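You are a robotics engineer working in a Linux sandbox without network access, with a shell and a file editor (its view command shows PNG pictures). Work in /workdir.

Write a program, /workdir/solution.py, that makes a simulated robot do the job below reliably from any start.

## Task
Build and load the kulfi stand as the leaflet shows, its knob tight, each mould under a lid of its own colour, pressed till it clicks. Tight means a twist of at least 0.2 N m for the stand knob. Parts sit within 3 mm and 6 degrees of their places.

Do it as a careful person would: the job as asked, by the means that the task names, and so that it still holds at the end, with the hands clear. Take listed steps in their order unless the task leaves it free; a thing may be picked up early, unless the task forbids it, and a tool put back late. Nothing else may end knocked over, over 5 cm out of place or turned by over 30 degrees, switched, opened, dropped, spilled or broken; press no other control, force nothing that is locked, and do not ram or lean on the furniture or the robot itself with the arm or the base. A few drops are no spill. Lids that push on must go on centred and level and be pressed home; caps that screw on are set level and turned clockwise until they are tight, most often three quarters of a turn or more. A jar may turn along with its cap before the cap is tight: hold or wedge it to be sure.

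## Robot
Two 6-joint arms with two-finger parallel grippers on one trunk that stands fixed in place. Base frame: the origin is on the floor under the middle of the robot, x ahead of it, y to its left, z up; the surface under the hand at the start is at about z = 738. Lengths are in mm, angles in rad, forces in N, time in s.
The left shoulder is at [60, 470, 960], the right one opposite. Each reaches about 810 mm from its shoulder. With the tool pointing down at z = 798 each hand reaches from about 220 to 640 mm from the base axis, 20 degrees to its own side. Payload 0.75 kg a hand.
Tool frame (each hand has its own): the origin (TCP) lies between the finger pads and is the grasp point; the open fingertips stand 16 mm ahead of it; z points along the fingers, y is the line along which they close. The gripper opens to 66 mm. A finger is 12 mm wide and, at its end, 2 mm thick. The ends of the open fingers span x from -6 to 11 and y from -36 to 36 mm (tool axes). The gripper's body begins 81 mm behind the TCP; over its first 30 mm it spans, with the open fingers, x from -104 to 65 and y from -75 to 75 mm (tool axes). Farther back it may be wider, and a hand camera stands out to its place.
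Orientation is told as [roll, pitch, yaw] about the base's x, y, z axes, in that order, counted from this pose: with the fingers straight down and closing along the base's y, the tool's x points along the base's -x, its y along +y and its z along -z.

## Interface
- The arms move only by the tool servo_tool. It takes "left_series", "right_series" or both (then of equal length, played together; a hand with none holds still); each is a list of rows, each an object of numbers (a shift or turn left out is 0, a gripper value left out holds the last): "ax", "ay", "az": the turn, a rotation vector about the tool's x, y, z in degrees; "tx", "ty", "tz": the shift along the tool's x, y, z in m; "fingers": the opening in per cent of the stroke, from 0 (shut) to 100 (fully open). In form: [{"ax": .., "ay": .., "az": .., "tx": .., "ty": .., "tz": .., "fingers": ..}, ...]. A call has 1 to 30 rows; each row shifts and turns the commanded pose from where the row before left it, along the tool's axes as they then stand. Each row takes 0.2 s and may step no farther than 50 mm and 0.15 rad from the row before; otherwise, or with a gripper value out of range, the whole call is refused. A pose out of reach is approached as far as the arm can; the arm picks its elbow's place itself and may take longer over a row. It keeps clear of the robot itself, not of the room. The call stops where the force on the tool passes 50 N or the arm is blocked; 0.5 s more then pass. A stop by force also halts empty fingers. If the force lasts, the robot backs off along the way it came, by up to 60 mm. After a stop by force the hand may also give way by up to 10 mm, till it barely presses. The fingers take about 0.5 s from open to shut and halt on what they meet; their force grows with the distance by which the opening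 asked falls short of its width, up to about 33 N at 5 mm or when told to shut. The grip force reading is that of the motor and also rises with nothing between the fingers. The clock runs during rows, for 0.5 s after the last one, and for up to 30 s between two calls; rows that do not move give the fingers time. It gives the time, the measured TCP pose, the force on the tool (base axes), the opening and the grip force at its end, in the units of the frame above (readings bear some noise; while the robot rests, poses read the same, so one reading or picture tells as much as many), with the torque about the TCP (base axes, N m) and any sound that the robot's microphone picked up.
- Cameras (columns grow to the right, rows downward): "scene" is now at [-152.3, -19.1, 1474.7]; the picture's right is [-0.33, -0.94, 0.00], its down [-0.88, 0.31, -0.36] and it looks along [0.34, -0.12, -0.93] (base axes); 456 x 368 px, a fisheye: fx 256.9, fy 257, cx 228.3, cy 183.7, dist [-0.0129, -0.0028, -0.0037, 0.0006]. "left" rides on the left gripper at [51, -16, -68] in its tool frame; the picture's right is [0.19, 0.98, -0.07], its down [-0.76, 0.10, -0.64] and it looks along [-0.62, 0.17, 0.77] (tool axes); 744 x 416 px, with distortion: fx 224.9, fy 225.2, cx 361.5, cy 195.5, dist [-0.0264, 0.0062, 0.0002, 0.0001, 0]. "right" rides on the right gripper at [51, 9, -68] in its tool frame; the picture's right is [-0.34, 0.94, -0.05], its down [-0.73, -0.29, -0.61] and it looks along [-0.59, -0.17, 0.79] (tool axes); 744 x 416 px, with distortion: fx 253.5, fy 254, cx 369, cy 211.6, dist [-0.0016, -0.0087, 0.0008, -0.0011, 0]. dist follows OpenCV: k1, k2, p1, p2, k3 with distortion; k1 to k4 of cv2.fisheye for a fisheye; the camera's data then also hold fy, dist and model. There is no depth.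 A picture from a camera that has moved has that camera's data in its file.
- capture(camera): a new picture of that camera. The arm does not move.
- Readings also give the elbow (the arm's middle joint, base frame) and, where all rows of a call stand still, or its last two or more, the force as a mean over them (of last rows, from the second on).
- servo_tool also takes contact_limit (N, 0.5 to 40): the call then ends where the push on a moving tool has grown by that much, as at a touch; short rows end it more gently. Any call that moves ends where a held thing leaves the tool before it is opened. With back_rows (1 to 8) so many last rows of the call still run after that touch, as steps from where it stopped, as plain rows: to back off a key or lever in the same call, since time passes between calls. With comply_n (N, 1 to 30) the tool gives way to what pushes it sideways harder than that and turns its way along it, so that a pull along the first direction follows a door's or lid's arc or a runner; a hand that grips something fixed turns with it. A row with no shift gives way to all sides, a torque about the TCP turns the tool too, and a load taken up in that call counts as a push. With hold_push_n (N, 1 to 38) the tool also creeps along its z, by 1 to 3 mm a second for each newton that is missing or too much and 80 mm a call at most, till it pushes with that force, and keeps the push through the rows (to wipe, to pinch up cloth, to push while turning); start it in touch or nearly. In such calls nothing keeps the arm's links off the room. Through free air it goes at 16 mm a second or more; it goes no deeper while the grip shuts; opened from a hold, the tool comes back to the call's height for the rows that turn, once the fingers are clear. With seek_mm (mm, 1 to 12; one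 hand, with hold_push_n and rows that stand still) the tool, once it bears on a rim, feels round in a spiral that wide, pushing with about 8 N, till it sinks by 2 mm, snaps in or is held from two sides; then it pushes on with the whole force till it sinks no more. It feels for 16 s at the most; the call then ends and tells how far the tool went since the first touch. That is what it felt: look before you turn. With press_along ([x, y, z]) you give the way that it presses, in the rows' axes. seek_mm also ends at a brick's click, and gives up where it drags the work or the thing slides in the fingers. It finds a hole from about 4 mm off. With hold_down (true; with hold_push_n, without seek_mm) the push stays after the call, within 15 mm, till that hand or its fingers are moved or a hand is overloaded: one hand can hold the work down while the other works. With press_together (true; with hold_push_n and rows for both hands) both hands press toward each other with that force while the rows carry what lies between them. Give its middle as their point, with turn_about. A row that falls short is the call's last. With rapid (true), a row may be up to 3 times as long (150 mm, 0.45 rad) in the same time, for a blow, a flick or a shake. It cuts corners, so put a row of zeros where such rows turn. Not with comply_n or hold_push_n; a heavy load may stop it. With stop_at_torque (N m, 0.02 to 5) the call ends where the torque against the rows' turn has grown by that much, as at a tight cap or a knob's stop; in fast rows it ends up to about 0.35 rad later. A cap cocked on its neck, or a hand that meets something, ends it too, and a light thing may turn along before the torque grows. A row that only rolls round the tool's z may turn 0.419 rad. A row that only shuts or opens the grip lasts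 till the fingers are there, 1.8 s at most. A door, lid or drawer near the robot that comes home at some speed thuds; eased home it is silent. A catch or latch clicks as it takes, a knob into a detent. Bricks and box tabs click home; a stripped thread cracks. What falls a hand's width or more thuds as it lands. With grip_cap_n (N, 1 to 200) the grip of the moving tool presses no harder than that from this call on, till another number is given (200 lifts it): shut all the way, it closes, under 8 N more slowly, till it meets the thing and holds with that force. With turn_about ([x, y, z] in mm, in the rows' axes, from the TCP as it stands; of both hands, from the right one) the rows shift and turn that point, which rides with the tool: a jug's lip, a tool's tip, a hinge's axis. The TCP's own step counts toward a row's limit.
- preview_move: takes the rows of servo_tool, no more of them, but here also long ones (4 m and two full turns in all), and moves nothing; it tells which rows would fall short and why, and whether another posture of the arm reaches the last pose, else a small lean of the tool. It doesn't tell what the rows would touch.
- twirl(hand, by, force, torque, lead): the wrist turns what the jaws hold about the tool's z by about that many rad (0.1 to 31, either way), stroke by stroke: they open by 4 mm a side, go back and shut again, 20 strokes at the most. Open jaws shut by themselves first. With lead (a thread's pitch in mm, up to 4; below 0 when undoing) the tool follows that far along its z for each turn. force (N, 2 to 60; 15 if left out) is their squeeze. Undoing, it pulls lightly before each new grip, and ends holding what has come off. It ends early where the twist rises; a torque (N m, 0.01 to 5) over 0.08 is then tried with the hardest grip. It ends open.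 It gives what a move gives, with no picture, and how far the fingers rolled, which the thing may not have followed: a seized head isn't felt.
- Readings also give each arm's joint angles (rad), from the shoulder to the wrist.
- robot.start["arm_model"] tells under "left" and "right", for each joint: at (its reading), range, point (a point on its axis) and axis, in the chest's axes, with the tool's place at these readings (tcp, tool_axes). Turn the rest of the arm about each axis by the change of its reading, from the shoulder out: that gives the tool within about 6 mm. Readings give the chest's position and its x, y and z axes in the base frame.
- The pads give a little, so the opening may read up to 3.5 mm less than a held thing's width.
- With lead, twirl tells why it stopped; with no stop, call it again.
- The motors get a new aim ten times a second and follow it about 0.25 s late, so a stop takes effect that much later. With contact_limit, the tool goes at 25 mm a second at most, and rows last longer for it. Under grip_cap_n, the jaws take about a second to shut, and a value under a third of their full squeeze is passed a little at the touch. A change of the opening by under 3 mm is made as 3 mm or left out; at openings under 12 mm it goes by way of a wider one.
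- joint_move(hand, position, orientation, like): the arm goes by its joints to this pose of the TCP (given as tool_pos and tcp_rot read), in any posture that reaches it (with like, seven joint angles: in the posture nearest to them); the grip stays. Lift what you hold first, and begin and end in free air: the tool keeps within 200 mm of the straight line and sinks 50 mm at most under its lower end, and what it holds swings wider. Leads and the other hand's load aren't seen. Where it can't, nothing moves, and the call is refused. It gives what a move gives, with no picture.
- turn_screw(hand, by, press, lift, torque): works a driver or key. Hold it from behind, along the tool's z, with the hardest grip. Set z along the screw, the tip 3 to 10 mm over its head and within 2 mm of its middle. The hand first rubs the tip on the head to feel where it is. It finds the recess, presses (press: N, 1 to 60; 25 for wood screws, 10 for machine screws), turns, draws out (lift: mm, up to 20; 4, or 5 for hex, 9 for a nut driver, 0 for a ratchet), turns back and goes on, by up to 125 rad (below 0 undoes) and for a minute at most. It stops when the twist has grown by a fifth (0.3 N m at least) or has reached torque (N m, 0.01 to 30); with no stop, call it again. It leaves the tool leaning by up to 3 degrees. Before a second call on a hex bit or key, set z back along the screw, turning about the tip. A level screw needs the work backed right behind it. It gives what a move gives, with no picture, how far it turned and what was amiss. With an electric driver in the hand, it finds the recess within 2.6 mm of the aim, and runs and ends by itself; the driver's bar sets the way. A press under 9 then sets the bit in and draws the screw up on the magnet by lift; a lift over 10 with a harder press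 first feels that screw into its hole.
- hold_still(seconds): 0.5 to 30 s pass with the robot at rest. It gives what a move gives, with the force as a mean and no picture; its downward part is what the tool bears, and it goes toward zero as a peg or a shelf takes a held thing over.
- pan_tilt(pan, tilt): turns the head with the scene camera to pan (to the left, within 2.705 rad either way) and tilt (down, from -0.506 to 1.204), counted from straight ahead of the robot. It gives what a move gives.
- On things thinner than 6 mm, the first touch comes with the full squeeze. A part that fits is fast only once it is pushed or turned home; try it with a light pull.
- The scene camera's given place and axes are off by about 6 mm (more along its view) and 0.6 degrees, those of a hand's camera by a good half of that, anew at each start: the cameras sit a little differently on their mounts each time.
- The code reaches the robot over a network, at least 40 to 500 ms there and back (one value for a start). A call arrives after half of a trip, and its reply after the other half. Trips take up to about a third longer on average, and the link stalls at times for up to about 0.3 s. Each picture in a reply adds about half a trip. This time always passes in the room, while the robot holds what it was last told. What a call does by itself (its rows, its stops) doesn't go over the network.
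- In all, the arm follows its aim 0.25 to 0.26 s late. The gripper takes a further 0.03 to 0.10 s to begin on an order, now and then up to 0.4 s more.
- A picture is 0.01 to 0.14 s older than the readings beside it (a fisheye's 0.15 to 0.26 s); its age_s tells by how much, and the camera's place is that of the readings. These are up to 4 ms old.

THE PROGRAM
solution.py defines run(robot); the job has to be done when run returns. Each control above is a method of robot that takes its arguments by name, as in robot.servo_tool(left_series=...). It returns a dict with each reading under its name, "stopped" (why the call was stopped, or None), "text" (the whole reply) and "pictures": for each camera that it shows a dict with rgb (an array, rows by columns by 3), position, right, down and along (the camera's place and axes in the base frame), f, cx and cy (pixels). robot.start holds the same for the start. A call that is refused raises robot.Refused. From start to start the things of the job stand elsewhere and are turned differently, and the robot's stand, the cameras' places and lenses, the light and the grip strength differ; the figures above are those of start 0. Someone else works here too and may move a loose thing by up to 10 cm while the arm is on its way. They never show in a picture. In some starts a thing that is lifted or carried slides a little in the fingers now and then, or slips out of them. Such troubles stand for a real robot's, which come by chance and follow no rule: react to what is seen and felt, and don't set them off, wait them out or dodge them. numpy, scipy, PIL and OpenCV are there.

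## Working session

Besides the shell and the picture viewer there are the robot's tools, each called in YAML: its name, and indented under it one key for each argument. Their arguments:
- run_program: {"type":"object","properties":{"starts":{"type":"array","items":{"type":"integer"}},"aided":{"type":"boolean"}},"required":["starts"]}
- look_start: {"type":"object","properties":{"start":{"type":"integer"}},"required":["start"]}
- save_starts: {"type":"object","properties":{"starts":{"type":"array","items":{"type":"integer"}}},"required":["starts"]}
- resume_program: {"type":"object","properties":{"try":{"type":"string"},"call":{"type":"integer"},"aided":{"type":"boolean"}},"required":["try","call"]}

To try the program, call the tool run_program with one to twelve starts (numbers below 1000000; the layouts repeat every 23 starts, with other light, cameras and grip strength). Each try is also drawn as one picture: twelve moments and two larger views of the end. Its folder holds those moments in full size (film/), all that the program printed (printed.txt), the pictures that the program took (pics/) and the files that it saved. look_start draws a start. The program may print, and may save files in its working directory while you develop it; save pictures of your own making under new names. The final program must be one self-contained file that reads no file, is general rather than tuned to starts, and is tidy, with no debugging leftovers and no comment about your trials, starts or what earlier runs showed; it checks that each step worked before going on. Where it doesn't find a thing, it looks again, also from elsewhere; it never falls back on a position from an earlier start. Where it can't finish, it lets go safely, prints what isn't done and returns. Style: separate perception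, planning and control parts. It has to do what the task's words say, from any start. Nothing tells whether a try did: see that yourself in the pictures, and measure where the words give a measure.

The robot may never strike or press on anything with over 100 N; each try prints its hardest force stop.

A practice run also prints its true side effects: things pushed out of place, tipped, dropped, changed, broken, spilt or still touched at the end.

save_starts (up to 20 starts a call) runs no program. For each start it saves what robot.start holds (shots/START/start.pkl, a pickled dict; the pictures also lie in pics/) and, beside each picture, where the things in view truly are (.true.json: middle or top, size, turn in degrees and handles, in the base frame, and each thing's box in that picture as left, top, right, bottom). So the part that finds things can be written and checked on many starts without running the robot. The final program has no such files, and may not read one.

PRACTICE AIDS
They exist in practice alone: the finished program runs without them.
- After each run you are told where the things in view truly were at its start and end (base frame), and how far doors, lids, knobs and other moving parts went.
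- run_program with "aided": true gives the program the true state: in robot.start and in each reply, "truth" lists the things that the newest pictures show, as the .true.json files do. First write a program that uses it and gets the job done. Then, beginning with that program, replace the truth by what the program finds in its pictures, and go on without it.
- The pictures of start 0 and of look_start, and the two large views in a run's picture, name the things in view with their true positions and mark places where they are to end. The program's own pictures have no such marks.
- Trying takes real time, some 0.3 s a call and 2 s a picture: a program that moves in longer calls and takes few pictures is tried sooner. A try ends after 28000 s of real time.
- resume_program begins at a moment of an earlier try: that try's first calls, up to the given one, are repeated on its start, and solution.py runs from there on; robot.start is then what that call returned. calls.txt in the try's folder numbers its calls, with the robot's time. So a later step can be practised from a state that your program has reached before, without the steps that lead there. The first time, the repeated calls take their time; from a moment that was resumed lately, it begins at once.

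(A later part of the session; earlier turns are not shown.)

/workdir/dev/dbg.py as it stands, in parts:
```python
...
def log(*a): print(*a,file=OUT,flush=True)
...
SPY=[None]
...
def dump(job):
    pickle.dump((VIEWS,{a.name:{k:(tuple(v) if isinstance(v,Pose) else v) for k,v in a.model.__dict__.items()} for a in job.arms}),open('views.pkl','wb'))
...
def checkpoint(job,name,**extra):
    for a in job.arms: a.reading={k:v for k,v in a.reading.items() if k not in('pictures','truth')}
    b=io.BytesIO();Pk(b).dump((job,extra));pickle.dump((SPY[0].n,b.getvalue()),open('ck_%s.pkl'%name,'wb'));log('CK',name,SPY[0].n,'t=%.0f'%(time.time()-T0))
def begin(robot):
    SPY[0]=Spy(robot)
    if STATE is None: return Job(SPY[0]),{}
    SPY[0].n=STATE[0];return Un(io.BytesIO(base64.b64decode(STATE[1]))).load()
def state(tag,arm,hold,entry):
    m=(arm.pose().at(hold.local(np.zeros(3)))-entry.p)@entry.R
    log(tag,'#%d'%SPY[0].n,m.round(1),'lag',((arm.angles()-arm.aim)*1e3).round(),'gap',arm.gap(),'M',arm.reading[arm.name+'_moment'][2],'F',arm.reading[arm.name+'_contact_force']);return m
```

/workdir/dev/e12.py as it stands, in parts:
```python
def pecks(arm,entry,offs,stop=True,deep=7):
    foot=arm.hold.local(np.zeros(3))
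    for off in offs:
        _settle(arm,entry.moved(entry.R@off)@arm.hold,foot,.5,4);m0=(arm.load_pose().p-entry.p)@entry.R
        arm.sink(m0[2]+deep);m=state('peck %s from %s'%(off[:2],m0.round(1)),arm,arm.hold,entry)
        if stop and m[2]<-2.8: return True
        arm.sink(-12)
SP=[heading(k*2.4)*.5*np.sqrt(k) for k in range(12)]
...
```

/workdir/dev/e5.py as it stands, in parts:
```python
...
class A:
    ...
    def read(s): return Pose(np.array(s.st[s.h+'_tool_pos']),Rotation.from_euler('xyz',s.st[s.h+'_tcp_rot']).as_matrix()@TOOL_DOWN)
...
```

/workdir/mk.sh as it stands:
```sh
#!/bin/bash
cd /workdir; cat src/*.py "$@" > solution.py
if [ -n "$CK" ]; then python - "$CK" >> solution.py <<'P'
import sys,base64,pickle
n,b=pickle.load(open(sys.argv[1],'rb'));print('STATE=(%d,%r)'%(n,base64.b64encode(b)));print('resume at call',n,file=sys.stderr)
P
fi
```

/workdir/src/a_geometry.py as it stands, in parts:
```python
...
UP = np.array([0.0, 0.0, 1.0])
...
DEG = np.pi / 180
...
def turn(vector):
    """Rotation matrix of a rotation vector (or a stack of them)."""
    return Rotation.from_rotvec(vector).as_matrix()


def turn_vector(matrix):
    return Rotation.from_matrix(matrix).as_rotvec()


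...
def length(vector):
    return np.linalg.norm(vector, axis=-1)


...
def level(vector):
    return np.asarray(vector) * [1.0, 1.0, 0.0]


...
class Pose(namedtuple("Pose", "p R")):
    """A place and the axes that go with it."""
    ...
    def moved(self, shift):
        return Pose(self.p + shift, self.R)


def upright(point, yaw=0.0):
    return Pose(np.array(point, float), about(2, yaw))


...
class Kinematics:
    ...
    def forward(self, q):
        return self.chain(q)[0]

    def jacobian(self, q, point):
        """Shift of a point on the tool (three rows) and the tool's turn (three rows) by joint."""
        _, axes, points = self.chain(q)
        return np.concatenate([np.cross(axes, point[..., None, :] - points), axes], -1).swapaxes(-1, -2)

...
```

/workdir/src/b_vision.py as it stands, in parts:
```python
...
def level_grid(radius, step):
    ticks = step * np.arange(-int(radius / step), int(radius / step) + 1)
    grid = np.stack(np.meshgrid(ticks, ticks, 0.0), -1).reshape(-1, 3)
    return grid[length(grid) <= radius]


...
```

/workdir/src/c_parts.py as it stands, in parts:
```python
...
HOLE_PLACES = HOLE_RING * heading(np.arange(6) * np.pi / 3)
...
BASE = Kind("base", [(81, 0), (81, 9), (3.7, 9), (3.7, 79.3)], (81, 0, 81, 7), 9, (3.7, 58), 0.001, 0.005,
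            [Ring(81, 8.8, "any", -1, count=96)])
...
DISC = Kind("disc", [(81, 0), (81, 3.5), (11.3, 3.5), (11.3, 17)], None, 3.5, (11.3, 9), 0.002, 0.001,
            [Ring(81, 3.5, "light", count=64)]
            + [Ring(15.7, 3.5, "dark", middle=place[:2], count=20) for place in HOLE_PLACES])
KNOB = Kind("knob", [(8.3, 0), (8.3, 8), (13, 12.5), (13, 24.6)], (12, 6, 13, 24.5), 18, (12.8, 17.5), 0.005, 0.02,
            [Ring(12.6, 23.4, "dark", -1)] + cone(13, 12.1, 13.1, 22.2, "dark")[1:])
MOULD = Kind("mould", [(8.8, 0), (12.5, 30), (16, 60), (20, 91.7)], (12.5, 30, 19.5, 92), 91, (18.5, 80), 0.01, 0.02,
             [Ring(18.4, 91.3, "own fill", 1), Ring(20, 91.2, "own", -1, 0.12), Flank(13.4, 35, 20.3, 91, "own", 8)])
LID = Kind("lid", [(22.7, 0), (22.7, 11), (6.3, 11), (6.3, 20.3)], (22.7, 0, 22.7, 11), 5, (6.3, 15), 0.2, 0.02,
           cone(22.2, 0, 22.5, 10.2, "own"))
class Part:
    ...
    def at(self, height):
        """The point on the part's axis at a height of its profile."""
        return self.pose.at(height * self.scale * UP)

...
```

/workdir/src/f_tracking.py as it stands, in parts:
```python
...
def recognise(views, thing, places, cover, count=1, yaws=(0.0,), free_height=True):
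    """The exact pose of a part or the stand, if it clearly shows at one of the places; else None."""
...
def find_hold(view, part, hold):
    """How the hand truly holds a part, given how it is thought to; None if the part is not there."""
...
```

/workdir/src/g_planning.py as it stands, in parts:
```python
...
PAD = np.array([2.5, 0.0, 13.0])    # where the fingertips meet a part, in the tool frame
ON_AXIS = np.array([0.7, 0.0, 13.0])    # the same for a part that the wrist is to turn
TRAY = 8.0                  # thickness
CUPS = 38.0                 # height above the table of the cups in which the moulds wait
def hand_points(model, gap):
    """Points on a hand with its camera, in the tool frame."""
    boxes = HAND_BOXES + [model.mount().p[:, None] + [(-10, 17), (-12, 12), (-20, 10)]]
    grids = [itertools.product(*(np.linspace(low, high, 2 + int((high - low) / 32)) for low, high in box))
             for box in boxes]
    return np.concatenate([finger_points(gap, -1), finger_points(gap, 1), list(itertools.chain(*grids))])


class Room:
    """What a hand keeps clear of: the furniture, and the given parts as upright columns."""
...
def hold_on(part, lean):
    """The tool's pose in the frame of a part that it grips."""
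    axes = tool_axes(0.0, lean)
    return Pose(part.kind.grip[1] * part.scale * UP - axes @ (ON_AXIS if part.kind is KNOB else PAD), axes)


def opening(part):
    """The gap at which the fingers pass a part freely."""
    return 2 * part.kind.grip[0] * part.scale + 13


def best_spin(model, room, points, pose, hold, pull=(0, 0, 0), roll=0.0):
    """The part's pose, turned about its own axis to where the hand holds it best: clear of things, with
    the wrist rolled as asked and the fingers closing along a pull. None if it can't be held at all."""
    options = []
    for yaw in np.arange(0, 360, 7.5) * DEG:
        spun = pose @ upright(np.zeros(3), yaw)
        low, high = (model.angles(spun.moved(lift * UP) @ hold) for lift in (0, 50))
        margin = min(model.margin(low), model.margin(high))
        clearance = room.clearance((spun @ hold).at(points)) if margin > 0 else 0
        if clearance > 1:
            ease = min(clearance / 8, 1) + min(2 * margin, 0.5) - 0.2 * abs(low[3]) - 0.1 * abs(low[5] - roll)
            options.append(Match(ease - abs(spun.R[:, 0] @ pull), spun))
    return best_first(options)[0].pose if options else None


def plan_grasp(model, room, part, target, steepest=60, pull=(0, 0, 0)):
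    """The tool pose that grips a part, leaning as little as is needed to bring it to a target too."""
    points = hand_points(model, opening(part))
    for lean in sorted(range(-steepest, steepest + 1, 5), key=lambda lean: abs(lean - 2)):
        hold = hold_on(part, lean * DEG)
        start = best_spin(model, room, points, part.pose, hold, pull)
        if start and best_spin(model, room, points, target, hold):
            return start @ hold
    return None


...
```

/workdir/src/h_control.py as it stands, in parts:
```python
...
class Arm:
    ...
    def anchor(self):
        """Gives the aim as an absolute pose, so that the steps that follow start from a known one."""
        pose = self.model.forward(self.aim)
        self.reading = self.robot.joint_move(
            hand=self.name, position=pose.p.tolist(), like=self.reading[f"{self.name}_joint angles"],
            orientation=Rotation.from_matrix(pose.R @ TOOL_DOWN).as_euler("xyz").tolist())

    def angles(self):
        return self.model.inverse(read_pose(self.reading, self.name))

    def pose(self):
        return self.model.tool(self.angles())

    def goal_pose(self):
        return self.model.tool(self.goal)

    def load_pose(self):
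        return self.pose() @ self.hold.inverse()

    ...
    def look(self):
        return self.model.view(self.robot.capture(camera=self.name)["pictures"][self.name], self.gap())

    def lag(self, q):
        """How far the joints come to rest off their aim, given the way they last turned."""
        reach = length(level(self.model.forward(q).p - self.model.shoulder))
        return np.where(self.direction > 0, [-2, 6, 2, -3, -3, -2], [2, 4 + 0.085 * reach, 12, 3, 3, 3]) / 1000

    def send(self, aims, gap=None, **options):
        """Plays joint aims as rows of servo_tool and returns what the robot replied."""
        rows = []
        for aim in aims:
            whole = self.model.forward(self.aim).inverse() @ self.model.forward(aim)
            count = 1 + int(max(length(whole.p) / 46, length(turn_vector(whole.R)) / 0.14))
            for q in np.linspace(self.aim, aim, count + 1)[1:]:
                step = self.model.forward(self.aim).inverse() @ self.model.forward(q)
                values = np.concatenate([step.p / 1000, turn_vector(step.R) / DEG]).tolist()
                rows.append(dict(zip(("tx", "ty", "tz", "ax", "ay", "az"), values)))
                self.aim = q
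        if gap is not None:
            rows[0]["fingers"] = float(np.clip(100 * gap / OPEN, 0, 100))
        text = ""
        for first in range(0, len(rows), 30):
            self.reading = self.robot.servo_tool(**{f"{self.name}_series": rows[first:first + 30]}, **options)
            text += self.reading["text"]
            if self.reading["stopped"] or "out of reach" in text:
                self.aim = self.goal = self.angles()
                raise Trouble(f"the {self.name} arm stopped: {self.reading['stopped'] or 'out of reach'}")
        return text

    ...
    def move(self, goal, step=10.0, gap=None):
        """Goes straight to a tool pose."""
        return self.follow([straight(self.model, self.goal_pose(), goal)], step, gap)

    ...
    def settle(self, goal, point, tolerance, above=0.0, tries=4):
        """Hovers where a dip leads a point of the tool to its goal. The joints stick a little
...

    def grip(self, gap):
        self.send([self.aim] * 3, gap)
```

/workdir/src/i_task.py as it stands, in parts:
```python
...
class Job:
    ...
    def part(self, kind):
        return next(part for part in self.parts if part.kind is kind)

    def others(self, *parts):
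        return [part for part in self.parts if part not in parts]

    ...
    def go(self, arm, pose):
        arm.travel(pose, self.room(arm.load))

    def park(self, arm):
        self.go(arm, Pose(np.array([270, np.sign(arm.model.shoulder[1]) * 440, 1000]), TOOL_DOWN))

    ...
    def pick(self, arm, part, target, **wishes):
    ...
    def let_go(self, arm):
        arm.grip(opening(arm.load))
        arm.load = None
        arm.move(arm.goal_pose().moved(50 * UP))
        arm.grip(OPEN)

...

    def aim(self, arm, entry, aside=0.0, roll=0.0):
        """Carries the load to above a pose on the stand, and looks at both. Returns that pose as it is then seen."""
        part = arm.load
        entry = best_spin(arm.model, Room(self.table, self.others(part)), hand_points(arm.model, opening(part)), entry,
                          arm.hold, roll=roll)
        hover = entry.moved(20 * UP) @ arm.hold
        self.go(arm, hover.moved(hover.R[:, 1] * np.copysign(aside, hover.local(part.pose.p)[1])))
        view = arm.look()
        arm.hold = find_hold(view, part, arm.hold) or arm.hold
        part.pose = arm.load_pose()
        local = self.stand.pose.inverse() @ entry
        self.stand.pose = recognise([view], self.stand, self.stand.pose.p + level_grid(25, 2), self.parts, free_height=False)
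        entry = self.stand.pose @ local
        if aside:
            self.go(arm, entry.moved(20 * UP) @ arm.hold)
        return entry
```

resume_program:
  try: "021_start9"
  call: 42
  aided: true

```text
start 9: the program ran to its end; ended at 102 s after 26 calls; force stops 0; side effects: none; picture: runs/022_start9/film.png
truly, at the start (base frame, mm): kulfi stand base middle [470.0, 22.0, 786.0], turned -99.0 degrees; spacer tube middle [438.0, -325.0, 775.0], turned -62.0 degrees; mould holder disc middle [553.0, -266.0, 763.0], turned 160.0 degrees; pistachio kulfi mould middle [634.0, 346.0, 799.0], turned 69.0 degrees; mango kulfi mould middle [559.0, 287.0, 799.0], turned -170.0 degrees; rose kulfi mould middle [613.0, 208.0, 799.0], turned -102.0 degrees; pistachio kulfi mould middle [549.0, 218.0, 799.0], turned -121.0 degrees; mango kulfi mould middle [570.0, 355.0, 799.0], turned 100.0 degrees; rose kulfi mould middle [623.0, 277.0, 799.0], turned 146.0 degrees; stand knob middle [379.0, -231.0, 766.0], turned -69.0 degrees; green mould lid middle [399.0, 376.0, 761.0], turned 144.0 degrees; yellow mould lid middle [494.0, 229.0, 764.0], turned 14.0 degrees; pink mould lid middle [490.0, 287.0, 764.0], turned 22.0 degrees; green mould lid middle [496.0, 357.0, 764.0], turned -115.0 degrees; yellow mould lid middle [405.0, 180.0, 761.0], turned -25.0 degrees; pink mould lid middle [429.0, 304.0, 764.0], turned -1.0 degrees
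truly, at the end (base frame, mm): kulfi stand base middle [470.0, 22.0, 786.0], turned -99.0 degrees; spacer tube middle [438.0, -325.0, 775.0], turned -62.0 degrees; mould holder disc middle [553.0, -266.0, 763.0], turned 160.0 degrees; pistachio kulfi mould middle [634.0, 346.0, 799.0], turned 69.0 degrees; mango kulfi mould middle [559.0, 287.0, 799.0], turned -170.0 degrees; rose kulfi mould middle [613.0, 208.0, 799.0], turned -102.0 degrees; pistachio kulfi mould middle [549.0, 218.0, 799.0], turned -121.0 degrees; mango kulfi mould middle [570.0, 355.0, 799.0], turned 100.0 degrees; rose kulfi mould middle [623.0, 277.0, 799.0], turned 146.0 degrees; stand knob middle [379.0, -231.0, 766.0], turned -69.0 degrees; green mould lid middle [399.0, 376.0, 761.0], turned 144.0 degrees; yellow mould lid middle [494.0, 229.0, 764.0], turned 14.0 degrees; pink mould lid middle [490.0, 287.0, 764.0], turned 22.0 degrees; green mould lid middle [496.0, 357.0, 764.0], turned -115.0 degrees; yellow mould lid middle [405.0, 180.0, 761.0], turned -25.0 degrees; pink mould lid middle [429.0, 304.0, 764.0], turned -1.0 degrees
```

```bash
cd /workdir; head -3 runs/021*/calls.txt; tail -2 runs/021*/calls.txt;  cat runs/022*/out.txt | cut -c1-230; grep -B1 twirl runs/022*/calls.txt
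```

```text
1 0.8 s joint_move
2 1.6 s joint_move
3 2.9 s pan_tilt
296 644.4 s servo_tool
297 645.4 s servo_tool
   #252 twirl: fingers rolled: 0.0 / strokes: 0 / stopped: the jaws are shut, and hold nothing
twirl #252 [-386.6  197.5   47.5] lag [-0. -0.  0. -1. -2. -2.] gap 0.0 M 0.03 F [1.7, 0.5, 3.0]
[ 0.32  0.82  0.81 -0.    1.51 -1.54]
[([379.0, -231.0, 766.0], -69.0, 754.0), ([553.0, -266.0, 763.0], 160.0, 754.0), ([470.0, 22.0, 786.0], -99.0, 747.0)]
   #254 twirl: fingers rolled: 0.0 / strokes: 0 / stopped: the jaws are shut, and hold nothing
twirl #254 [-386.6  197.5   47.5] lag [-0. -0.  0. -1. -2. -2.] gap 0.0 M 0.01 F [2.7, 0.3, 3.3]
[ 0.32  0.82  0.81 -0.    1.51 -1.54]
[([379.0, -231.0, 766.0], -69.0, 754.0), ([553.0, -266.0, 763.0], 160.0, 754.0), ([470.0, 22.0, 786.0], -99.0, 747.0)]
   #256 twirl: fingers rolled: 0.0 / strokes: 0 / stopped: the jaws are shut, and hold nothing
twirl #256 [-386.6  197.5   47.5] lag [-0. -0.  0. -1. -2. -2.] gap 0.0 M 0.0 F [1.7, 0.9, 2.6]
[ 0.32  0.82  0.81 -0.    1.51 -1.54]
[([379.0, -231.0, 766.0], -69.0, 754.0), ([553.0, -266.0, 763.0], 160.0, 754.0), ([470.0, 22.0, 786.0], -99.0, 747.0)]
anch #258 [-386.8  197.4   47.6] lag [ 0. 27.  9. -1. -2.  3.] gap 0.0 M -0.02 F [-2.4, -0.4, -2.4]
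grip #259 [-386.8  197.4   47.6] lag [ 0. 27.  9. -1. -2.  3.] gap 0.0 M -0.01 F [-4.8, -2.0, -2.5]
[([379.0, -231.0, 766.0], -69.0, 754.0), ([553.0, -266.0, 763.0], 160.0, 754.0), ([470.0, 22.0, 786.0], -99.0, 747.0)]
turn 0.02 #261 [-386.9  197.3   47.6] lag [ 0. 28.  8. -0. -2. -4.] gap 0.0 M 0.02 F [8.3, 2.3, 1.2]
turn 0.02 #262 [-386.9  197.3   47.6] lag [ 0. 28.  7. -1. -2. -3.] gap 0.0 M 0.03 F [7.9, 2.4, 0.9]
turn 0.02 #263 [-386.8  197.3   47.6] lag [ 0. 28.  7. -0. -2. -6.] gap 0.0 M 0.04 F [8.3, 2.0, 1.2]
turn 0.03 #264 [-386.8  197.4   47.6] lag [ 0. 28.  7. -1. -1. -1.] gap 0.0 M -0.01 F [7.0, 3.3, 0.2]
turn 0.05 #265 [-386.8  197.4   47.6] lag [ 0. 28.  7. -0. -1. -5.] gap 0.0 M 0.02 F [6.9, 1.2, 1.1]
turn 0.10 #266 [-386.8  197.6   47.6] lag [-0. 28.  6. -1. -1. -6.] gap 0.0 M 0.01 F [6.1, 2.9, 0.0]
turn 0.20 #267 [-387.   197.9   47.6] lag [-0. 28.  6. -2. -1. -3.] gap 0.0 M 0.04 F [4.2, 2.7, -0.4]
[([379.0, -231.0, 766.0], -69.0, 754.0), ([553.0, -266.0, 763.0], 160.0, 754.0), ([470.0, 22.0, 786.0], -99.0, 747.0)]
press #269 [-379.   203.3   22.9] lag [-0.  7.  4. -1. -2. -4.] gap 0.0 M -0.02 F [-11.1, -2.9, 0.7]
turn 0.02 #270 [-378.4  203.7   22.4] lag [ 0. 11. -1. -2.  5. -8.] gap 0.0 M 0.07 F [-6.6, -1.2, 1.0]
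turn 0.02 #271 [-378.8  204.    21.8] lag [-0.  9.  5. -4. -1. -0.] gap 0.0 M 0.03 F [2.3, -0.4, 3.8]
turn 0.02 #272 [-378.2  203.3   21.7] lag [ 0. 10.  3. -0.  0. -7.] gap 0.0 M 0.03 F [-2.0, -0.2, 1.9]
turn 0.03 #273 [-377.8  203.7   20.1] lag [-0. 12.  5.  0. -0. -6.] gap 0.0 M 0.03 F [7.9, 2.0, 3.0]
turn 0.05 #274 [-378.2  203.9   19.9] lag [ 1. 13.  4. -3. -0. -3.] gap 0.0 M -0.03 F [4.6, 1.5, 3.2]
turn 0.10 #275 [-378.2  203.9   19.9] lag [ 0. 11.  7. -3. -4. -9.] gap 0.0 M 0.02 F [-1.1, -0.2, 1.8]
turn 0.20 #276 [-378.1  203.9   19.9] lag [  0.  12.   6.  -3.  -3. -10.] gap 0.0 M 0.02 F [-1.4, 0.2, 2.0]
[([379.0, -231.0, 766.0], -69.0, 754.0), ([553.0, -266.0, 763.0], 160.0, 754.0), ([470.0, 22.0, 786.0], -99.0, 747.0)]
42 75.9 s joint_move
43 81.0 s twirl
44 81.1 s capture
45 83.2 s twirl
46 83.3 s capture
47 85.5 s twirl
```

resume_program:
  try: "021_start9"
  call: 251
  aided: true

```text
start 9: the program ran to its end; ended at 664 s after 15 calls; force stops 0; side effects: kulfi knob is still touched; picture: runs/023_start9/film.png
truly, at the start (base frame, mm): kulfi stand base middle [470.0, 22.0, 786.0], turned -99.0 degrees; spacer tube middle [438.0, -325.0, 775.0], turned -62.0 degrees; mould holder disc middle [553.0, -266.0, 763.0], turned 160.0 degrees; pistachio kulfi mould middle [634.0, 346.0, 799.0], turned 69.0 degrees; mango kulfi mould middle [559.0, 287.0, 799.0], turned -170.0 degrees; rose kulfi mould middle [613.0, 208.0, 799.0], turned -102.0 degrees; pistachio kulfi mould middle [549.0, 218.0, 799.0], turned -121.0 degrees; mango kulfi mould middle [570.0, 355.0, 799.0], turned 100.0 degrees; rose kulfi mould middle [623.0, 277.0, 799.0], turned 146.0 degrees; stand knob middle [379.0, -231.0, 766.0], turned -69.0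 degrees; green mould lid middle [399.0, 376.0, 761.0], turned 144.0 degrees; yellow mould lid middle [494.0, 229.0, 764.0], turned 14.0 degrees; pink mould lid middle [490.0, 287.0, 764.0], turned 22.0 degrees; green mould lid middle [496.0, 357.0, 764.0], turned -115.0 degrees; yellow mould lid middle [405.0, 180.0, 761.0], turned -25.0 degrees; pink mould lid middle [429.0, 304.0, 764.0], turned -1.0 degrees
truly, at the end (base frame, mm): kulfi stand base middle [308.0, 31.0, 786.0], turned -96.0 degrees; mould holder disc middle [308.0, 31.0, 806.0], turned -164.0 degrees; pistachio kulfi mould middle [634.0, 346.0, 799.0], turned 69.0 degrees; mango kulfi mould middle [559.0, 287.0, 799.0], turned -170.0 degrees; rose kulfi mould middle [613.0, 208.0, 799.0], turned -102.0 degrees; pistachio kulfi mould middle [549.0, 218.0, 799.0], turned -121.0 degrees; mango kulfi mould middle [570.0, 355.0, 799.0], turned 100.0 degrees; rose kulfi mould middle [623.0, 277.0, 799.0], turned 146.0 degrees; stand knob middle [308.0, 30.0, 832.0], turned 140.0 degrees; green mould lid middle [399.0, 376.0, 761.0], turned 144.0 degrees; yellow mould lid middle [494.0, 229.0, 764.0], turned 14.0 degrees; pink mould lid middle [490.0, 287.0, 764.0], turned 22.0 degrees; green mould lid middle [496.0, 357.0, 764.0], turned -115.0 degrees; yellow mould lid middle [405.0, 180.0, 761.0], turned -25.0 degrees; pink mould lid middle [429.0, 304.0, 764.0], turned -1.0 degrees; mould board middle [536.0, 290.0, 764.0], turned -99.0 degrees
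```

```bash
cd /workdir; cat runs/023*/out.txt | cut -c1-230; grep -B1 twirl runs/023*/calls.txt
```

```text
   #252 twirl: fingers rolled: 0.052 / strokes: 3 / stopped: the arm has no room for the strokes
twirl #252 [ 1.   2.3 -1. ] lag [ -5.  -3. -10.  11.  18.  25.] gap 24.8 M 0.04 F [3.2, 12.0, 3.6]
[1.11 0.86 0.89 0.02 1.39 3.06]
[([307.0, 32.0, 831.0], 143.0, 819.0), ([308.0, 32.0, 806.0], -165.0, 798.0), ([307.0, 32.0, 786.0], -97.0, 747.0)]
   #254 twirl: fingers rolled: 0.052 / strokes: 3 / stopped: the arm has no room for the strokes
twirl #254 [ 1.   3.4 -5.1] lag [-12.  -8.  14.  26.  -4.  22.] gap 25.0 M 0.02 F [0.5, 4.3, 2.3]
[1.1  0.86 0.92 0.03 1.37 3.06]
[([307.0, 31.0, 831.0], 141.0, 819.0), ([307.0, 31.0, 806.0], -164.0, 798.0), ([307.0, 31.0, 786.0], -96.0, 747.0)]
   #256 twirl: fingers rolled: 0.052 / strokes: 3 / stopped: the arm has no room for the strokes
twirl #256 [ 1.2  1.6 -2.8] lag [-16. -11.  14.  39.  -9.  22.] gap 25.0 M 0.07 F [6.4, 17.3, 6.3]
[1.1  0.85 0.92 0.05 1.36 3.06]
[([307.0, 31.0, 831.0], 140.0, 819.0), ([307.0, 31.0, 806.0], -164.0, 798.0), ([307.0, 31.0, 786.0], -96.0, 747.0)]
anch #258 [ 0.5  2.8 -2.6] lag [-1. 30.  3. -1.  9.  1.] gap 24.7 M 0.0 F [-8.4, -17.9, -2.2]
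grip #259 [ 0.5  2.8 -2.6] lag [-1. 30.  3. -1.  9.  1.] gap 24.7 M 0.0 F [-1.5, -4.0, 0.0]
[([307.0, 29.0, 831.0], 140.0, 819.0), ([308.0, 30.0, 806.0], -163.0, 798.0), ([307.0, 29.0, 786.0], -95.0, 747.0)]
turn 0.02 #261 [ 0.4  2.5 -2.8] lag [ -1.  28.   6.  -0.   4. -19.] gap 24.7 M 0.05 F [6.6, 13.7, 5.9]
turn 0.02 #262 [ 0.5  2.1 -2.8] lag [ -2.  28.   7.   2.   2. -38.] gap 24.7 M 0.02 F [6.2, 15.5, 5.0]
turn 0.02 #263 [ 0.5  1.7 -2.6] lag [ -2.  25.  11.   2.  -4. -57.] gap 24.7 M 0.02 F [2.1, 9.5, 2.4]
turn 0.03 #264 [ 0.5  1.6 -2.5] lag [ -3.  26.  11.   4.  -3. -88.] gap 24.7 M 0.01 F [2.3, 10.4, 3.5]
turn 0.05 #265 [ 0.5  1.6 -2.5] lag [  -4.   26.   10.    7.   -3. -139.] gap 24.7 M 0.11 F [1.4, 9.8, 3.2]
   #266 servo_tool: right hand out of reach, approached as far as the arm can: row 1 (row 1: joint 6 at its end (1 is at the shoulder); short by 1.0 mm and 0.087 rad)
Traceback (most recent call last):
  File "solution.py", line 1339, in run
    arm.send([arm.aim+np.eye(6)[5]*d]);state('turn %.2f'%d,arm,arm.hold,entry)
    ~~~~~~~~^^^^^^^^^^^^^^^^^^^^^^^^^^
  File "solution.py", line 1062, in send
    raise Trouble(f"the {self.name} arm stopped: {self.reading['stopped'] or 'out of reach'}")
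<run_path>.Trouble: the right arm stopped: out of reach

251 576.7 s servo_tool
252 603.5 s twirl
253 603.5 s capture
254 630.5 s twirl
255 630.6 s capture
256 656.9 s twirl
```

```bash
cd /workdir && python - <<'E'
p='src/h_control.py';s=open(p).read()
s=s.replace('''            count = 1 + int(max(length(whole.p) / 46, length(turn_vector(whole.R)) / 0.14))
''','''            widest = 0.14 if np.any(aim[:5] != self.aim[:5]) else 0.41
            count = 1 + int(max(length(whole.p) / 46, length(turn_vector(whole.R)) / widest))
''')
s=s.replace("turn_vector(step.R) / DEG]).tolist()","turn_vector(step.R) / DEG]).round(9).tolist()")
s=s.replace('''    def grip(self, gap):''','''    def roll(self, angle, step=0.4, **options):
        """Turns the last joint alone."""
        turned = np.eye(6)[5] * angle
        self.goal = self.goal + turned
        return self.send(self.aim + np.linspace(0, turned, 2 + int(abs(angle) / step))[1:], **options)

    def push(self, force):
        """Raises by some newtons the force with which the tool bears down."""
        give = -force * self.model.jacobian(self.goal, self.model.forward(self.goal).at(PAD))[2] / self.STIFFNESS
        return self.send(self.aim + np.linspace(0, give, 3 + int(abs(force) / 4))[1:])

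    def grip(self, gap):''')
open(p,'w').write(s)
E
sed -n '1,/^SP=/p' dev/e12.py > dev/e14.py; cat >> dev/e14.py <<'E'
def run(robot):
    job,X=begin(robot)
    try:
        arm=job.right;part=arm.load;entry=X['entry']
        def tr(): arm.look();log([(t['centre'],t['yaw'],t['foot_top_z'][0]) for t in map(truth_of,(part,job.part(DISC),job.part(BASE))) if t])
        arm.hold=find_hold(arm.look(),part,hold_on(part,0))
        assert pecks(arm,entry,SP,True,4.5)
        arm.move(entry.moved(-6*UP)@arm.hold,4);state('down',arm,arm.hold,entry)
        for s in range(10):
            a,g=arm.aim,arm.goal
            try: arm.roll(2.7-arm.goal[5],.25,stop_at_torque=.14)
            except Trouble as e:
                state('stop',arm,arm.hold,entry);log(arm.angles());tr();arm.aim=np.r_[a[:5],arm.aim[5]];arm.goal=np.r_[g[:5],arm.aim[5]];arm.anchor();state('anch',arm,arm.hold,entry);break
            state('turned',arm,arm.hold,entry)
            arm.grip(opening(part));arm.roll(-5.4);arm.move(arm.goal_pose().moved(-.8*UP));arm.grip(0);state('shut',arm,arm.hold,entry);tr()
        checkpoint(job,'snug',entry=entry)
        for F in (0,15):
            if F: arm.push(F);state('press',arm,arm.hold,entry)
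            for d in (.02,.02,.02,.03,.05,.1):
                arm.roll(d);state('turn %.2f'%d,arm,arm.hold,entry)
            tr()
        arm.roll(arm.angles()[5]-arm.aim[5]);arm.push(-15);state('rel',arm,arm.hold,entry)
        base=job.part(BASE);part.pose=upright(base.at(68.4));job.let_go(arm);job.stand.parts.append(part);v=arm.look()
        job.stand.pose=recognise([v],job.stand,base.pose.p+level_grid(20,2),job.parts,yaws=np.arange(-30,30,3)*DEG,free_height=False);recognise([v],part,part.pose.p[None],job.others(part));job.park(arm);checkpoint(job,'built')
    except Exception: log(traceback.format_exc())
    dump(job)
E
CK=runs/020_start9/ck_knob.pkl ./mk.sh dev/dbg.py dev/e14.py
```

```text
resume at call 209
```

resume_program:
  try: "020_start9"
  call: 209
  aided: true

```text
start 9: the program ran to its end; ended at 595 s after 67 calls; force stops 0; side effects: none; picture: runs/024_start9/film.png
truly, at the start (base frame, mm): kulfi stand base middle [470.0, 22.0, 786.0], turned -99.0 degrees; spacer tube middle [438.0, -325.0, 775.0], turned -62.0 degrees; mould holder disc middle [553.0, -266.0, 763.0], turned 160.0 degrees; pistachio kulfi mould middle [634.0, 346.0, 799.0], turned 69.0 degrees; mango kulfi mould middle [559.0, 287.0, 799.0], turned -170.0 degrees; rose kulfi mould middle [613.0, 208.0, 799.0], turned -102.0 degrees; pistachio kulfi mould middle [549.0, 218.0, 799.0], turned -121.0 degrees; mango kulfi mould middle [570.0, 355.0, 799.0], turned 100.0 degrees; rose kulfi mould middle [623.0, 277.0, 799.0], turned 146.0 degrees; stand knob middle [379.0, -231.0, 766.0], turned -69.0 degrees; green mould lid middle [399.0, 376.0, 761.0], turned 144.0 degrees; yellow mould lid middle [494.0, 229.0, 764.0], turned 14.0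 degrees; pink mould lid middle [490.0, 287.0, 764.0], turned 22.0 degrees; green mould lid middle [496.0, 357.0, 764.0], turned -115.0 degrees; yellow mould lid middle [405.0, 180.0, 761.0], turned -25.0 degrees; pink mould lid middle [429.0, 304.0, 764.0], turned -1.0 degrees
truly, at the end (base frame, mm): kulfi stand base middle [301.0, 35.0, 786.0], turned -110.0 degrees; mould holder disc middle [301.0, 35.0, 806.0], turned -179.0 degrees; pistachio kulfi mould middle [634.0, 346.0, 799.0], turned 69.0 degrees; mango kulfi mould middle [559.0, 287.0, 799.0], turned -170.0 degrees; rose kulfi mould middle [613.0, 208.0, 799.0], turned -102.0 degrees; pistachio kulfi mould middle [549.0, 218.0, 799.0], turned -121.0 degrees; mango kulfi mould middle [570.0, 355.0, 799.0], turned 100.0 degrees; rose kulfi mould middle [623.0, 277.0, 799.0], turned 146.0 degrees; stand knob middle [301.0, 35.0, 827.0], turned 28.0 degrees; green mould lid middle [399.0, 376.0, 761.0], turned 144.0 degrees; yellow mould lid middle [494.0, 229.0, 764.0], turned 14.0 degrees; pink mould lid middle [490.0, 287.0, 764.0], turned 22.0 degrees; green mould lid middle [496.0, 357.0, 764.0], turned -115.0 degrees; yellow mould lid middle [405.0, 180.0, 761.0], turned -25.0 degrees; pink mould lid middle [429.0, 304.0, 764.0], turned -1.0 degrees; lid board middle [503.0, -258.0, 759.0], turned -86.0 degrees
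```

```bash
cd /workdir; cat runs/024*/out.txt | cut -c1-200
```

```text
  fit find_hold knob [210] sup 0.69 seen 0.62 p [307.8  33.3 846.2] d [0.2 0.  0. ] ax [ 0.3 -0. ]
peck [0. 0.] from [-0.2 -0.5  2.4] #212 [-0.3  0.3 -2.9] lag [ -1.  -1.  15.  -6. -11.  -1.] gap 24.5 M 0.02 F [1.9, 3.3, 4.4]
down #213 [-0.6  0.2 -4.5] lag [-2.  0.  8. -5.  0. -2.] gap 24.5 M 0.0 F [-2.8, -7.7, 4.9]
turned #214 [-0.1 -0.2 -5.1] lag [ -4.   2.   7.  -4.   2. -10.] gap 24.5 M 0.03 F [7.6, 12.7, 12.6]
shut #218 [-0.1  0.3 -8.8] lag [-3.  6.  8. -3. -0.  8.] gap 24.5 M -0.03 F [-5.4, -14.3, 2.5]
[([309.0, 34.0, 832.0], 163.0, 819.0), ([309.0, 34.0, 806.0], -165.0, 798.0), ([309.0, 34.0, 786.0], -96.0, 747.0)]
turned #220 [ -0.5   1.  -10.1] lag [ -6.   8.   9.  -1.   1. -14.] gap 24.5 M 0.03 F [-4.9, -15.8, 0.1]
shut #224 [  0.3   0.5 -11.9] lag [-3. 11.  7. -2. -1.  2.] gap 24.5 M -0.03 F [1.8, 1.7, 3.4]
[([309.0, 34.0, 831.0], -144.0, 818.0), ([309.0, 34.0, 806.0], -165.0, 798.0), ([309.0, 34.0, 786.0], -97.0, 747.0)]
turned #226 [  3.4   0.9 -12.9] lag [  0.  14.   6.   1.   2. -11.] gap 24.5 M 0.01 F [1.8, 2.6, 2.3]
shut #230 [  3.2  -0.2 -13.4] lag [ 1. 12.  8.  2. -4.  2.] gap 24.5 M -0.06 F [3.2, 6.8, 6.4]
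[([305.0, 34.0, 830.0], -90.0, 817.0), ([305.0, 34.0, 806.0], -170.0, 798.0), ([305.0, 34.0, 786.0], -102.0, 747.0)]
turned #232 [  3.8  -0.3 -14.5] lag [  1.  14.   8.   0.  -7. -16.] gap 24.5 M 0.01 F [7.1, 15.4, 9.2]
shut #236 [  3.2   0.2 -15.3] lag [ 1. 12. 12.  2. -8. -4.] gap 24.5 M -0.03 F [2.9, 6.4, 4.2]
[([305.0, 34.0, 829.0], -39.0, 816.0), ([306.0, 34.0, 806.0], -170.0, 798.0), ([305.0, 34.0, 786.0], -102.0, 747.0)]
turned #238 [  4.2   0.1 -15.5] lag [  2.  15.   7.   0.  -4. -15.] gap 24.5 M 0.03 F [1.6, 5.2, 1.7]
shut #242 [  3.1   0.8 -16.2] lag [ 0. 15.  7.  2. -1. -6.] gap 24.5 M -0.04 F [-4.4, -9.4, 0.6]
[([305.0, 34.0, 828.0], 13.0, 815.0), ([305.0, 34.0, 806.0], -171.0, 798.0), ([305.0, 34.0, 786.0], -103.0, 747.0)]
turned #244 [  4.1   0.  -16.6] lag [  2.  16.   6.  -0.  -3. -21.] gap 24.5 M 0.15 F [1.7, 5.4, 0.6]
shut #248 [  2.9   1.1 -16.7] lag [ 1. 15.  5. -0.  2. -2.] gap 24.5 M 0.0 F [-4.2, -6.5, 0.1]
[([305.0, 33.0, 827.0], 64.0, 814.0), ([305.0, 33.0, 806.0], -172.0, 798.0), ([305.0, 33.0, 786.0], -103.0, 747.0)]
   #250 servo_tool: stopped in row 3 (right hand): the torque grew by the amount asked; the commanded pose is now the measured one
stop #250 [  6.5   1.  -16.6] lag [0. 0. 0. 0. 0. 0.] gap 24.5 M -0.2 F [3.2, 12.1, 3.6]
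[ 1.13  0.88  0.92  0.01  1.34 -2.49]
[([301.0, 35.0, 827.0], 53.0, 814.0), ([301.0, 35.0, 806.0], -179.0, 798.0), ([301.0, 35.0, 786.0], -110.0, 747.0)]
anch #252 [  6.5   0.9 -16.6] lag [ 7. 14.  6.  2.  1. -8.] gap 24.5 M 0.11 F [-6.4, -8.8, 1.5]
CK snug 252 t=87
turn 0.02 #253 [  6.5   1.  -16.6] lag [  6.  16.   3.   3.   4. -16.] gap 24.5 M 0.21 F [-6.9, -9.7, 1.8]
turn 0.02 #254 [  6.6   1.  -16.6] lag [  7.  15.   4.   3.   4. -17.] gap 24.5 M 0.28 F [-6.5, -9.9, 1.8]
turn 0.02 #255 [  6.7   1.  -16.6] lag [  6.  17.   2.   4.   5. -20.] gap 24.5 M 0.25 F [-3.6, -5.3, 0.9]
turn 0.03 #256 [  6.6   1.1 -16.6] lag [  7.  15.   4.   3.   3. -22.] gap 24.5 M 0.26 F [-5.9, -10.2, 0.0]
turn 0.05 #257 [  6.5   1.1 -16.6] lag [  7.  15.   5.   3.   3. -25.] gap 24.5 M 0.34 F [-6.4, -8.7, -0.1]
turn 0.10 #258 [  6.4   1.1 -16.6] lag [  6.  16.   3.   4.   5. -32.] gap 24.5 M 0.44 F [-6.2, -10.1, 1.5]
[([301.0, 35.0, 827.0], 40.0, 814.0), ([301.0, 35.0, 806.0], -179.0, 798.0), ([301.0, 35.0, 786.0], -110.0, 747.0)]
press #260 [  6.5   1.2 -16.7] lag [  6. -20.  -9.   1.  -5. -23.] gap 24.5 M 0.36 F [6.4, 16.6, 19.5]
turn 0.02 #261 [  6.5   1.2 -16.7] lag [  6. -21.  -7.   2.  -7. -36.] gap 24.5 M 0.41 F [-3.7, -5.6, 13.5]
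turn 0.02 #262 [  6.5   1.2 -16.7] lag [  6. -21.  -7.   2.  -7. -35.] gap 24.5 M 0.51 F [-4.4, -5.9, 13.9]
turn 0.02 #263 [  6.5   1.2 -16.7] lag [  6. -21.  -7.   2.  -7. -39.] gap 24.5 M 0.46 F [-3.0, -5.3, 12.2]
turn 0.03 #264 [  6.4   1.2 -16.7] lag [  6. -20.  -8.   1.  -6. -37.] gap 24.5 M 0.54 F [-3.2, -4.5, 12.5]
turn 0.05 #265 [  6.4   1.3 -16.7] lag [  6. -20. -10.   2.  -4. -44.] gap 24.5 M 0.58 F [-3.2, -5.7, 13.1]
turn 0.10 #266 [  6.4   1.3 -16.7] lag [  6. -21.  -8.   3.  -6. -53.] gap 24.5 M 0.71 F [-3.4, -5.4, 11.8]
[([301.0, 35.0, 827.0], 28.0, 814.0), ([301.0, 35.0, 806.0], -179.0, 798.0), ([301.0, 35.0, 786.0], -110.0, 747.0)]
rel #269 [  6.3   1.4 -16.6] lag [ 5. 11. 12.  6. -5.  5.] gap 24.5 M -0.06 F [0.0, 5.9, 3.4]
  fit recognise stand [273] sup 0.82 seen 0.54 p [298.7  34.9 749.1] d [ 0.3 -0.9  0. ] ax [0.2 0. ]
  fit recognise knob [273] sup 0.81 seen 1.00 p [300.1  34.8 818.3] d [ 1.4 -0.   2. ] ax [-0.1  0. ]
CK built 276 t=117
```

```bash
cd /workdir
python - <<'E'
p='src/h_control.py';s=open(p).read()
s=s.replace('''        """How far the joints come to rest off their aim, given the way they last turned."""
        reach = length(level(self.model.forward(q).p - self.model.shoulder))
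        return np.where(self.direction > 0, [-2, 6, 2, -3, -3, -2], [2, 4 + 0.085 * reach, 12, 3, 3, 3]) / 1000
''','''        """How far the joints come to rest off their aim: by their sag, and by friction against the way they turn."""
        weight = 0.0425 * length(level(self.model.forward(q).p - self.model.shoulder))
        return ([0, weight + 5, 7, 0, 0, 0] - self.direction * [2, weight - 1, 5, 3, 3, 2.5]) / 1000
''')
s=s.replace('''    def roll(self''','''    def rest(self):
        """Takes the tool's present pose as its goal and stops pressing on anything."""
        self.goal, self.direction, self.trim = self.angles(), np.zeros(6), np.zeros(6)
        self.send(np.linspace(self.aim, self.goal - self.lag(self.goal), 4)[1:])

    def roll(self''')
open(p,'w').write(s)
p='src/g_planning.py';s=open(p).read()
s=s.replace("def best_spin(model, room, points, pose, hold,","def best_spin(model, room, part, pose, hold,").replace('''    options = []
    for yaw in np.arange(0, 360, 7.5)''','''    points, options = hand_points(model, opening(part)), []
    for yaw in np.arange(0, 360, 7.5)''').replace("for lift in (0, 50))","for lift in (0, part.height + 40))")
s=s.replace("    points = hand_points(model, opening(part))\n    for lean","    for lean").replace("best_spin(model, room, points,","best_spin(model, room, part,")
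s=s.replace("axes @ (ON_AXIS if part.kind is KNOB else PAD)","axes @ {\"knob\": ON_AXIS, \"base\": DEEP}.get(part.kind.name, PAD)")
s=s.replace("TRAY = 8.0","DEEP = np.array([2.0, 0.0, 2.0])        # and for one that is dragged\nTRAY = 8.0")
open(p,'w').write(s)
p='src/i_task.py';s=open(p).read()
s=s[:s.index('    def aim(self')]+'''    def aim(self, arm, carrier, seat, height, aside=0.0, roll=0.0):
        """Carries the load to above its seat on a part of the stand and looks at both. Returns the seat as then seen."""
        part = arm.load
        seat = best_spin(arm.model, Room(self.table, self.others(part)), part, seat, arm.hold, roll=roll)
        hover = seat.moved((height + 22) * UP) @ arm.hold
        self.go(arm, hover.moved(hover.R[:, 1] * np.copysign(aside, hover.local(part.pose.p)[1])))
        view = arm.look()
        arm.hold = find_hold(view, part, arm.hold) or arm.hold
        part.pose = arm.load_pose()
        local = carrier.pose.local(seat.p)
        self.stand.pose = recognise([view], self.stand, self.stand.pose.p + level_grid(25, 2), self.parts, free_height=False)
        if carrier.kind is MOULD:
            carrier.pose = recognise([view], carrier, carrier.pose.p + level_grid(4, 1), self.others(carrier), free_height=False)
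        seat = Pose(carrier.pose.at(local), seat.R)
        if aside:
            self.go(arm, seat.moved((height + 22) * UP) @ arm.hold)
        return seat


'''
open(p,'w').write(s)
E
sed -n '1,/^SP=/p' dev/e12.py > dev/e15.py; cat >> dev/e15.py <<'E'
def run(robot):
    job,X=begin(robot)
    try:
        arm=job.left;disc=job.part(DISC);base=job.part(BASE);u=base.scale
        def tr(*P): log('   T',[(t['centre'],t['tilt'],t['foot_top_z']) for t in map(truth_of,(*P,base)) if t])
        def after(part):
            job.stand.parts.append(part);v=arm.look();job.stand.pose=recognise([v],job.stand,base.pose.p+level_grid(20,2),job.parts,free_height=False) or job.stand.pose
            p=recognise([v],part,part.pose.p+level_grid(4,1),job.others(part));tr(part);return p
        near=lambda k,c:min((p for p in job.others(*job.stand.parts) if p.kind is k and p.colour==c),key=lambda p:length(p.pose.p-arm.model.shoulder))
        M=[]
        for i,colour in enumerate(('pink','yellow','green')):
            part=near(MOULD,colour);log('==',part,SPY[0].n);M.append(part)
            seat=upright(level(disc.pose.at(HOLE_PLACES[-i]*u))+UP*base.at(9)[2])
            job.pick(arm,part,seat);log('lean',np.arccos(-arm.pose().R[2,2])/DEG);seat=job.aim(arm,disc,seat,46*u)
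            arm.settle(seat.moved(50*UP)@arm.hold,arm.hold.local(np.zeros(3)),1);arm.move(seat.moved(-3*UP)@arm.hold,5);state('seated',arm,arm.hold,seat);part.pose=seat;arm.rest();job.let_go(arm);after(part)
        checkpoint(job,'moulds')
        for i,mould in enumerate(M):
            part=near(LID,mould.colour);log('==',part,SPY[0].n);seat=upright(mould.at(84))
            job.pick(arm,part,seat);seat=job.aim(arm,mould,seat,7.7*u,55);entry=seat.moved(7.7*u*UP);checkpoint(job,'lid%d'%i,entry=entry)
            pecks(arm,entry,[o*2 for o in SP[:10][::-1]] if i==0 else SP[:1] if i==1 else [np.array([2,0,0])],False,7);find_hold(arm.look(),part,arm.hold);tr(part,mould)
            for F in range(4,41,4):
                tx=arm.push(4);state('press %d'%F,arm,arm.hold,entry)
                if 'click' in tx: break
            find_hold(arm.look(),part,arm.hold);arm.rest();part.pose=seat;job.let_go(arm);after(part);tr(mould)
    except Exception: log(traceback.format_exc())
    dump(job)
E
CK=runs/024_start9/ck_built.pkl ./mk.sh dev/dbg.py dev/e15.py
```

```text
resume at call 276
```

resume_program:
  try: "024_start9"
  call: 276
  aided: true

```text
start 9: the program ran to its end; ended at 677 s after 39 calls; force stops 0; side effects: kulfi mould3 is still touched; picture: runs/025_start9/film.png
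truly, at the start (base frame, mm): kulfi stand base middle [470.0, 22.0, 786.0], turned -99.0 degrees; spacer tube middle [438.0, -325.0, 775.0], turned -62.0 degrees; mould holder disc middle [553.0, -266.0, 763.0], turned 160.0 degrees; pistachio kulfi mould middle [634.0, 346.0, 799.0], turned 69.0 degrees; mango kulfi mould middle [559.0, 287.0, 799.0], turned -170.0 degrees; rose kulfi mould middle [613.0, 208.0, 799.0], turned -102.0 degrees; pistachio kulfi mould middle [549.0, 218.0, 799.0], turned -121.0 degrees; mango kulfi mould middle [570.0, 355.0, 799.0], turned 100.0 degrees; rose kulfi mould middle [623.0, 277.0, 799.0], turned 146.0 degrees; stand knob middle [379.0, -231.0, 766.0], turned -69.0 degrees; green mould lid middle [399.0, 376.0, 761.0], turned 144.0 degrees; yellow mould lid middle [494.0, 229.0, 764.0], turned 14.0 degrees; pink mould lid middle [490.0, 287.0, 764.0], turned 22.0 degrees; green mould lid middle [496.0, 357.0, 764.0], turned -115.0 degrees; yellow mould lid middle [405.0, 180.0, 761.0], turned -25.0 degrees; pink mould lid middle [429.0, 304.0, 764.0], turned -1.0 degrees
truly, at the end (base frame, mm): kulfi stand base middle [301.0, 35.0, 786.0], turned -110.0 degrees; mould holder disc middle [301.0, 35.0, 806.0], turned -179.0 degrees; mango kulfi mould middle [559.0, 287.0, 799.0], turned -170.0 degrees; rose kulfi mould middle [613.0, 209.0, 799.0], turned -102.0 degrees; pistachio kulfi mould middle [548.0, 218.0, 799.0], turned -121.0 degrees; mango kulfi mould middle [361.0, 37.0, 869.0], turned 63.0 degrees; rose kulfi mould middle [330.0, 85.0, 801.0], turned 104.0 degrees; stand knob middle [301.0, 35.0, 827.0], turned 28.0 degrees; green mould lid middle [399.0, 376.0, 761.0], turned 144.0 degrees; yellow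 mould lid middle [493.0, 229.0, 764.0], turned 15.0 degrees; pink mould lid middle [489.0, 288.0, 764.0], turned 22.0 degrees; green mould lid middle [495.0, 357.0, 764.0], turned -114.0 degrees; yellow mould lid middle [405.0, 180.0, 761.0], turned -25.0 degrees; pink mould lid middle [429.0, 304.0, 764.0], turned -1.0 degrees; mould board middle [536.0, 290.0, 764.0], turned -98.0 degrees; lid board middle [503.0, -258.0, 759.0], turned -86.0 degrees
```

```bash
cd /workdir; grep -v "\] sup 0.[0-3]" runs/025*/out.txt | cut -c1-170
```

```text
== pink mould 276
  fit recognise pink mould [279, 282] sup 0.96 seen 1.00 p [621.5 275.1 755. ] d [ 0.1 -0.5 -0.8] ax [0.2 0.3]
  fit recognise pink mould [285] sup 0.78 seen 1.00 p [620.9 275.5 755.7] d [-1.5  0.4  0.7] ax [ 0.4 -0.1]
  fit recognise pink mould [279, 282, 285] sup 0.87 seen 1.00 p [621.3 275.2 755.1] d [-1.2  0.1  0.2] ax [0.3 0.2]
  settle #287 tries 1 [ 0.69 -0.22  0.43] trim [0. 0. 0. 0. 0. 0.]
lean 15.194876934245718
  fit find_hold pink mould [292] sup 0.88 seen 0.66 p [321.7  82.5 827.1] d [-5.4 -1.9  1. ] ax [4.1 1.7]
  fit recognise stand [292] sup 0.86 seen 0.30 p [298.3  35.7 749.1] d [-0.4  0.9  0. ] ax [ 0.1 -0.1]
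  settle #293 tries 1 [ 0.37 -0.6   1.39] trim [0. 0. 0. 0. 0. 0.]
seated #294 [ 1.1  0.2 -0.1] lag [ 0.  2. -2. -6. 10.  7.] gap 36.9 M 0.08 F [0.4, -1.6, 11.8]
  fit recognise stand [299] sup 0.93 seen 0.32 p [298.4  35.3 749.1] d [0.1 1.6 0. ] ax [0.2 0. ]
  fit recognise pink mould [299] sup 0.90 seen 0.96 p [326.7  85.4 757.5] d [-1.  -0.1 -0.5] ax [0.4 0. ]
   T [([330.0, 85.0, 801.0], 1, [756.0, 847.0]), ([301.0, 35.0, 786.0], 0, [747.0, 825.0])]
== yellow mould 299
  fit recognise yellow mould [302, 305] sup 0.85 seen 1.00 p [567.3 354.6 755.2] d [-0.2  0.2 -0.3] ax [ 0.4 -0.1]
  fit recognise yellow mould [308] sup 0.77 seen 1.00 p [567.6 355.  756.5] d [ 0.2 -0.6  1.3] ax [-0.4 -0.3]
  fit recognise yellow mould [302, 305, 308] sup 0.78 seen 1.00 p [567.4 354.7 755.3] d [-0.9  0.1  0.1] ax [ 0.3 -0.2]
  settle #310 tries 1 [0.46 0.22 0.3 ] trim [0. 0. 0. 0. 0. 0.]
lean 0.15586184711819373
  fit find_hold yellow mould [315] sup 0.59 seen 0.76 p [356.6  38.1 824.8] d [-0.7  1.3 -0. ] ax [ 1.  -0.8]
  fit recognise stand [315] sup 0.88 seen 0.22 p [298.5  35.4 749.1] d [0.2 0.1 0. ] ax [ 0.  -0.1]
Traceback (most recent call last):
  File "solution.py", line 1363, in run
    job.pick(arm,part,seat);log('lean',np.arccos(-arm.pose().R[2,2])/DEG);seat=job.aim(arm,disc,seat,46*u)
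                                                                               ~~~~~~~^^^^^^^^^^^^^^^^^^^^
  File "solution.py", line 1269, in aim
    self.stand.pose = recognise([view], self.stand, self.stand.pose.p + level_grid(25, 2), self.parts, free_height=False)
    ^^^^^^^^^^^^^^^
  File "solution.py", line 510, in pose
    motion = upright(pose.p, bearing(pose.R[:, 0])) @ self.pose.inverse()
                     ^^^^^^
AttributeError: 'NoneType' object has no attribute 'p'
```

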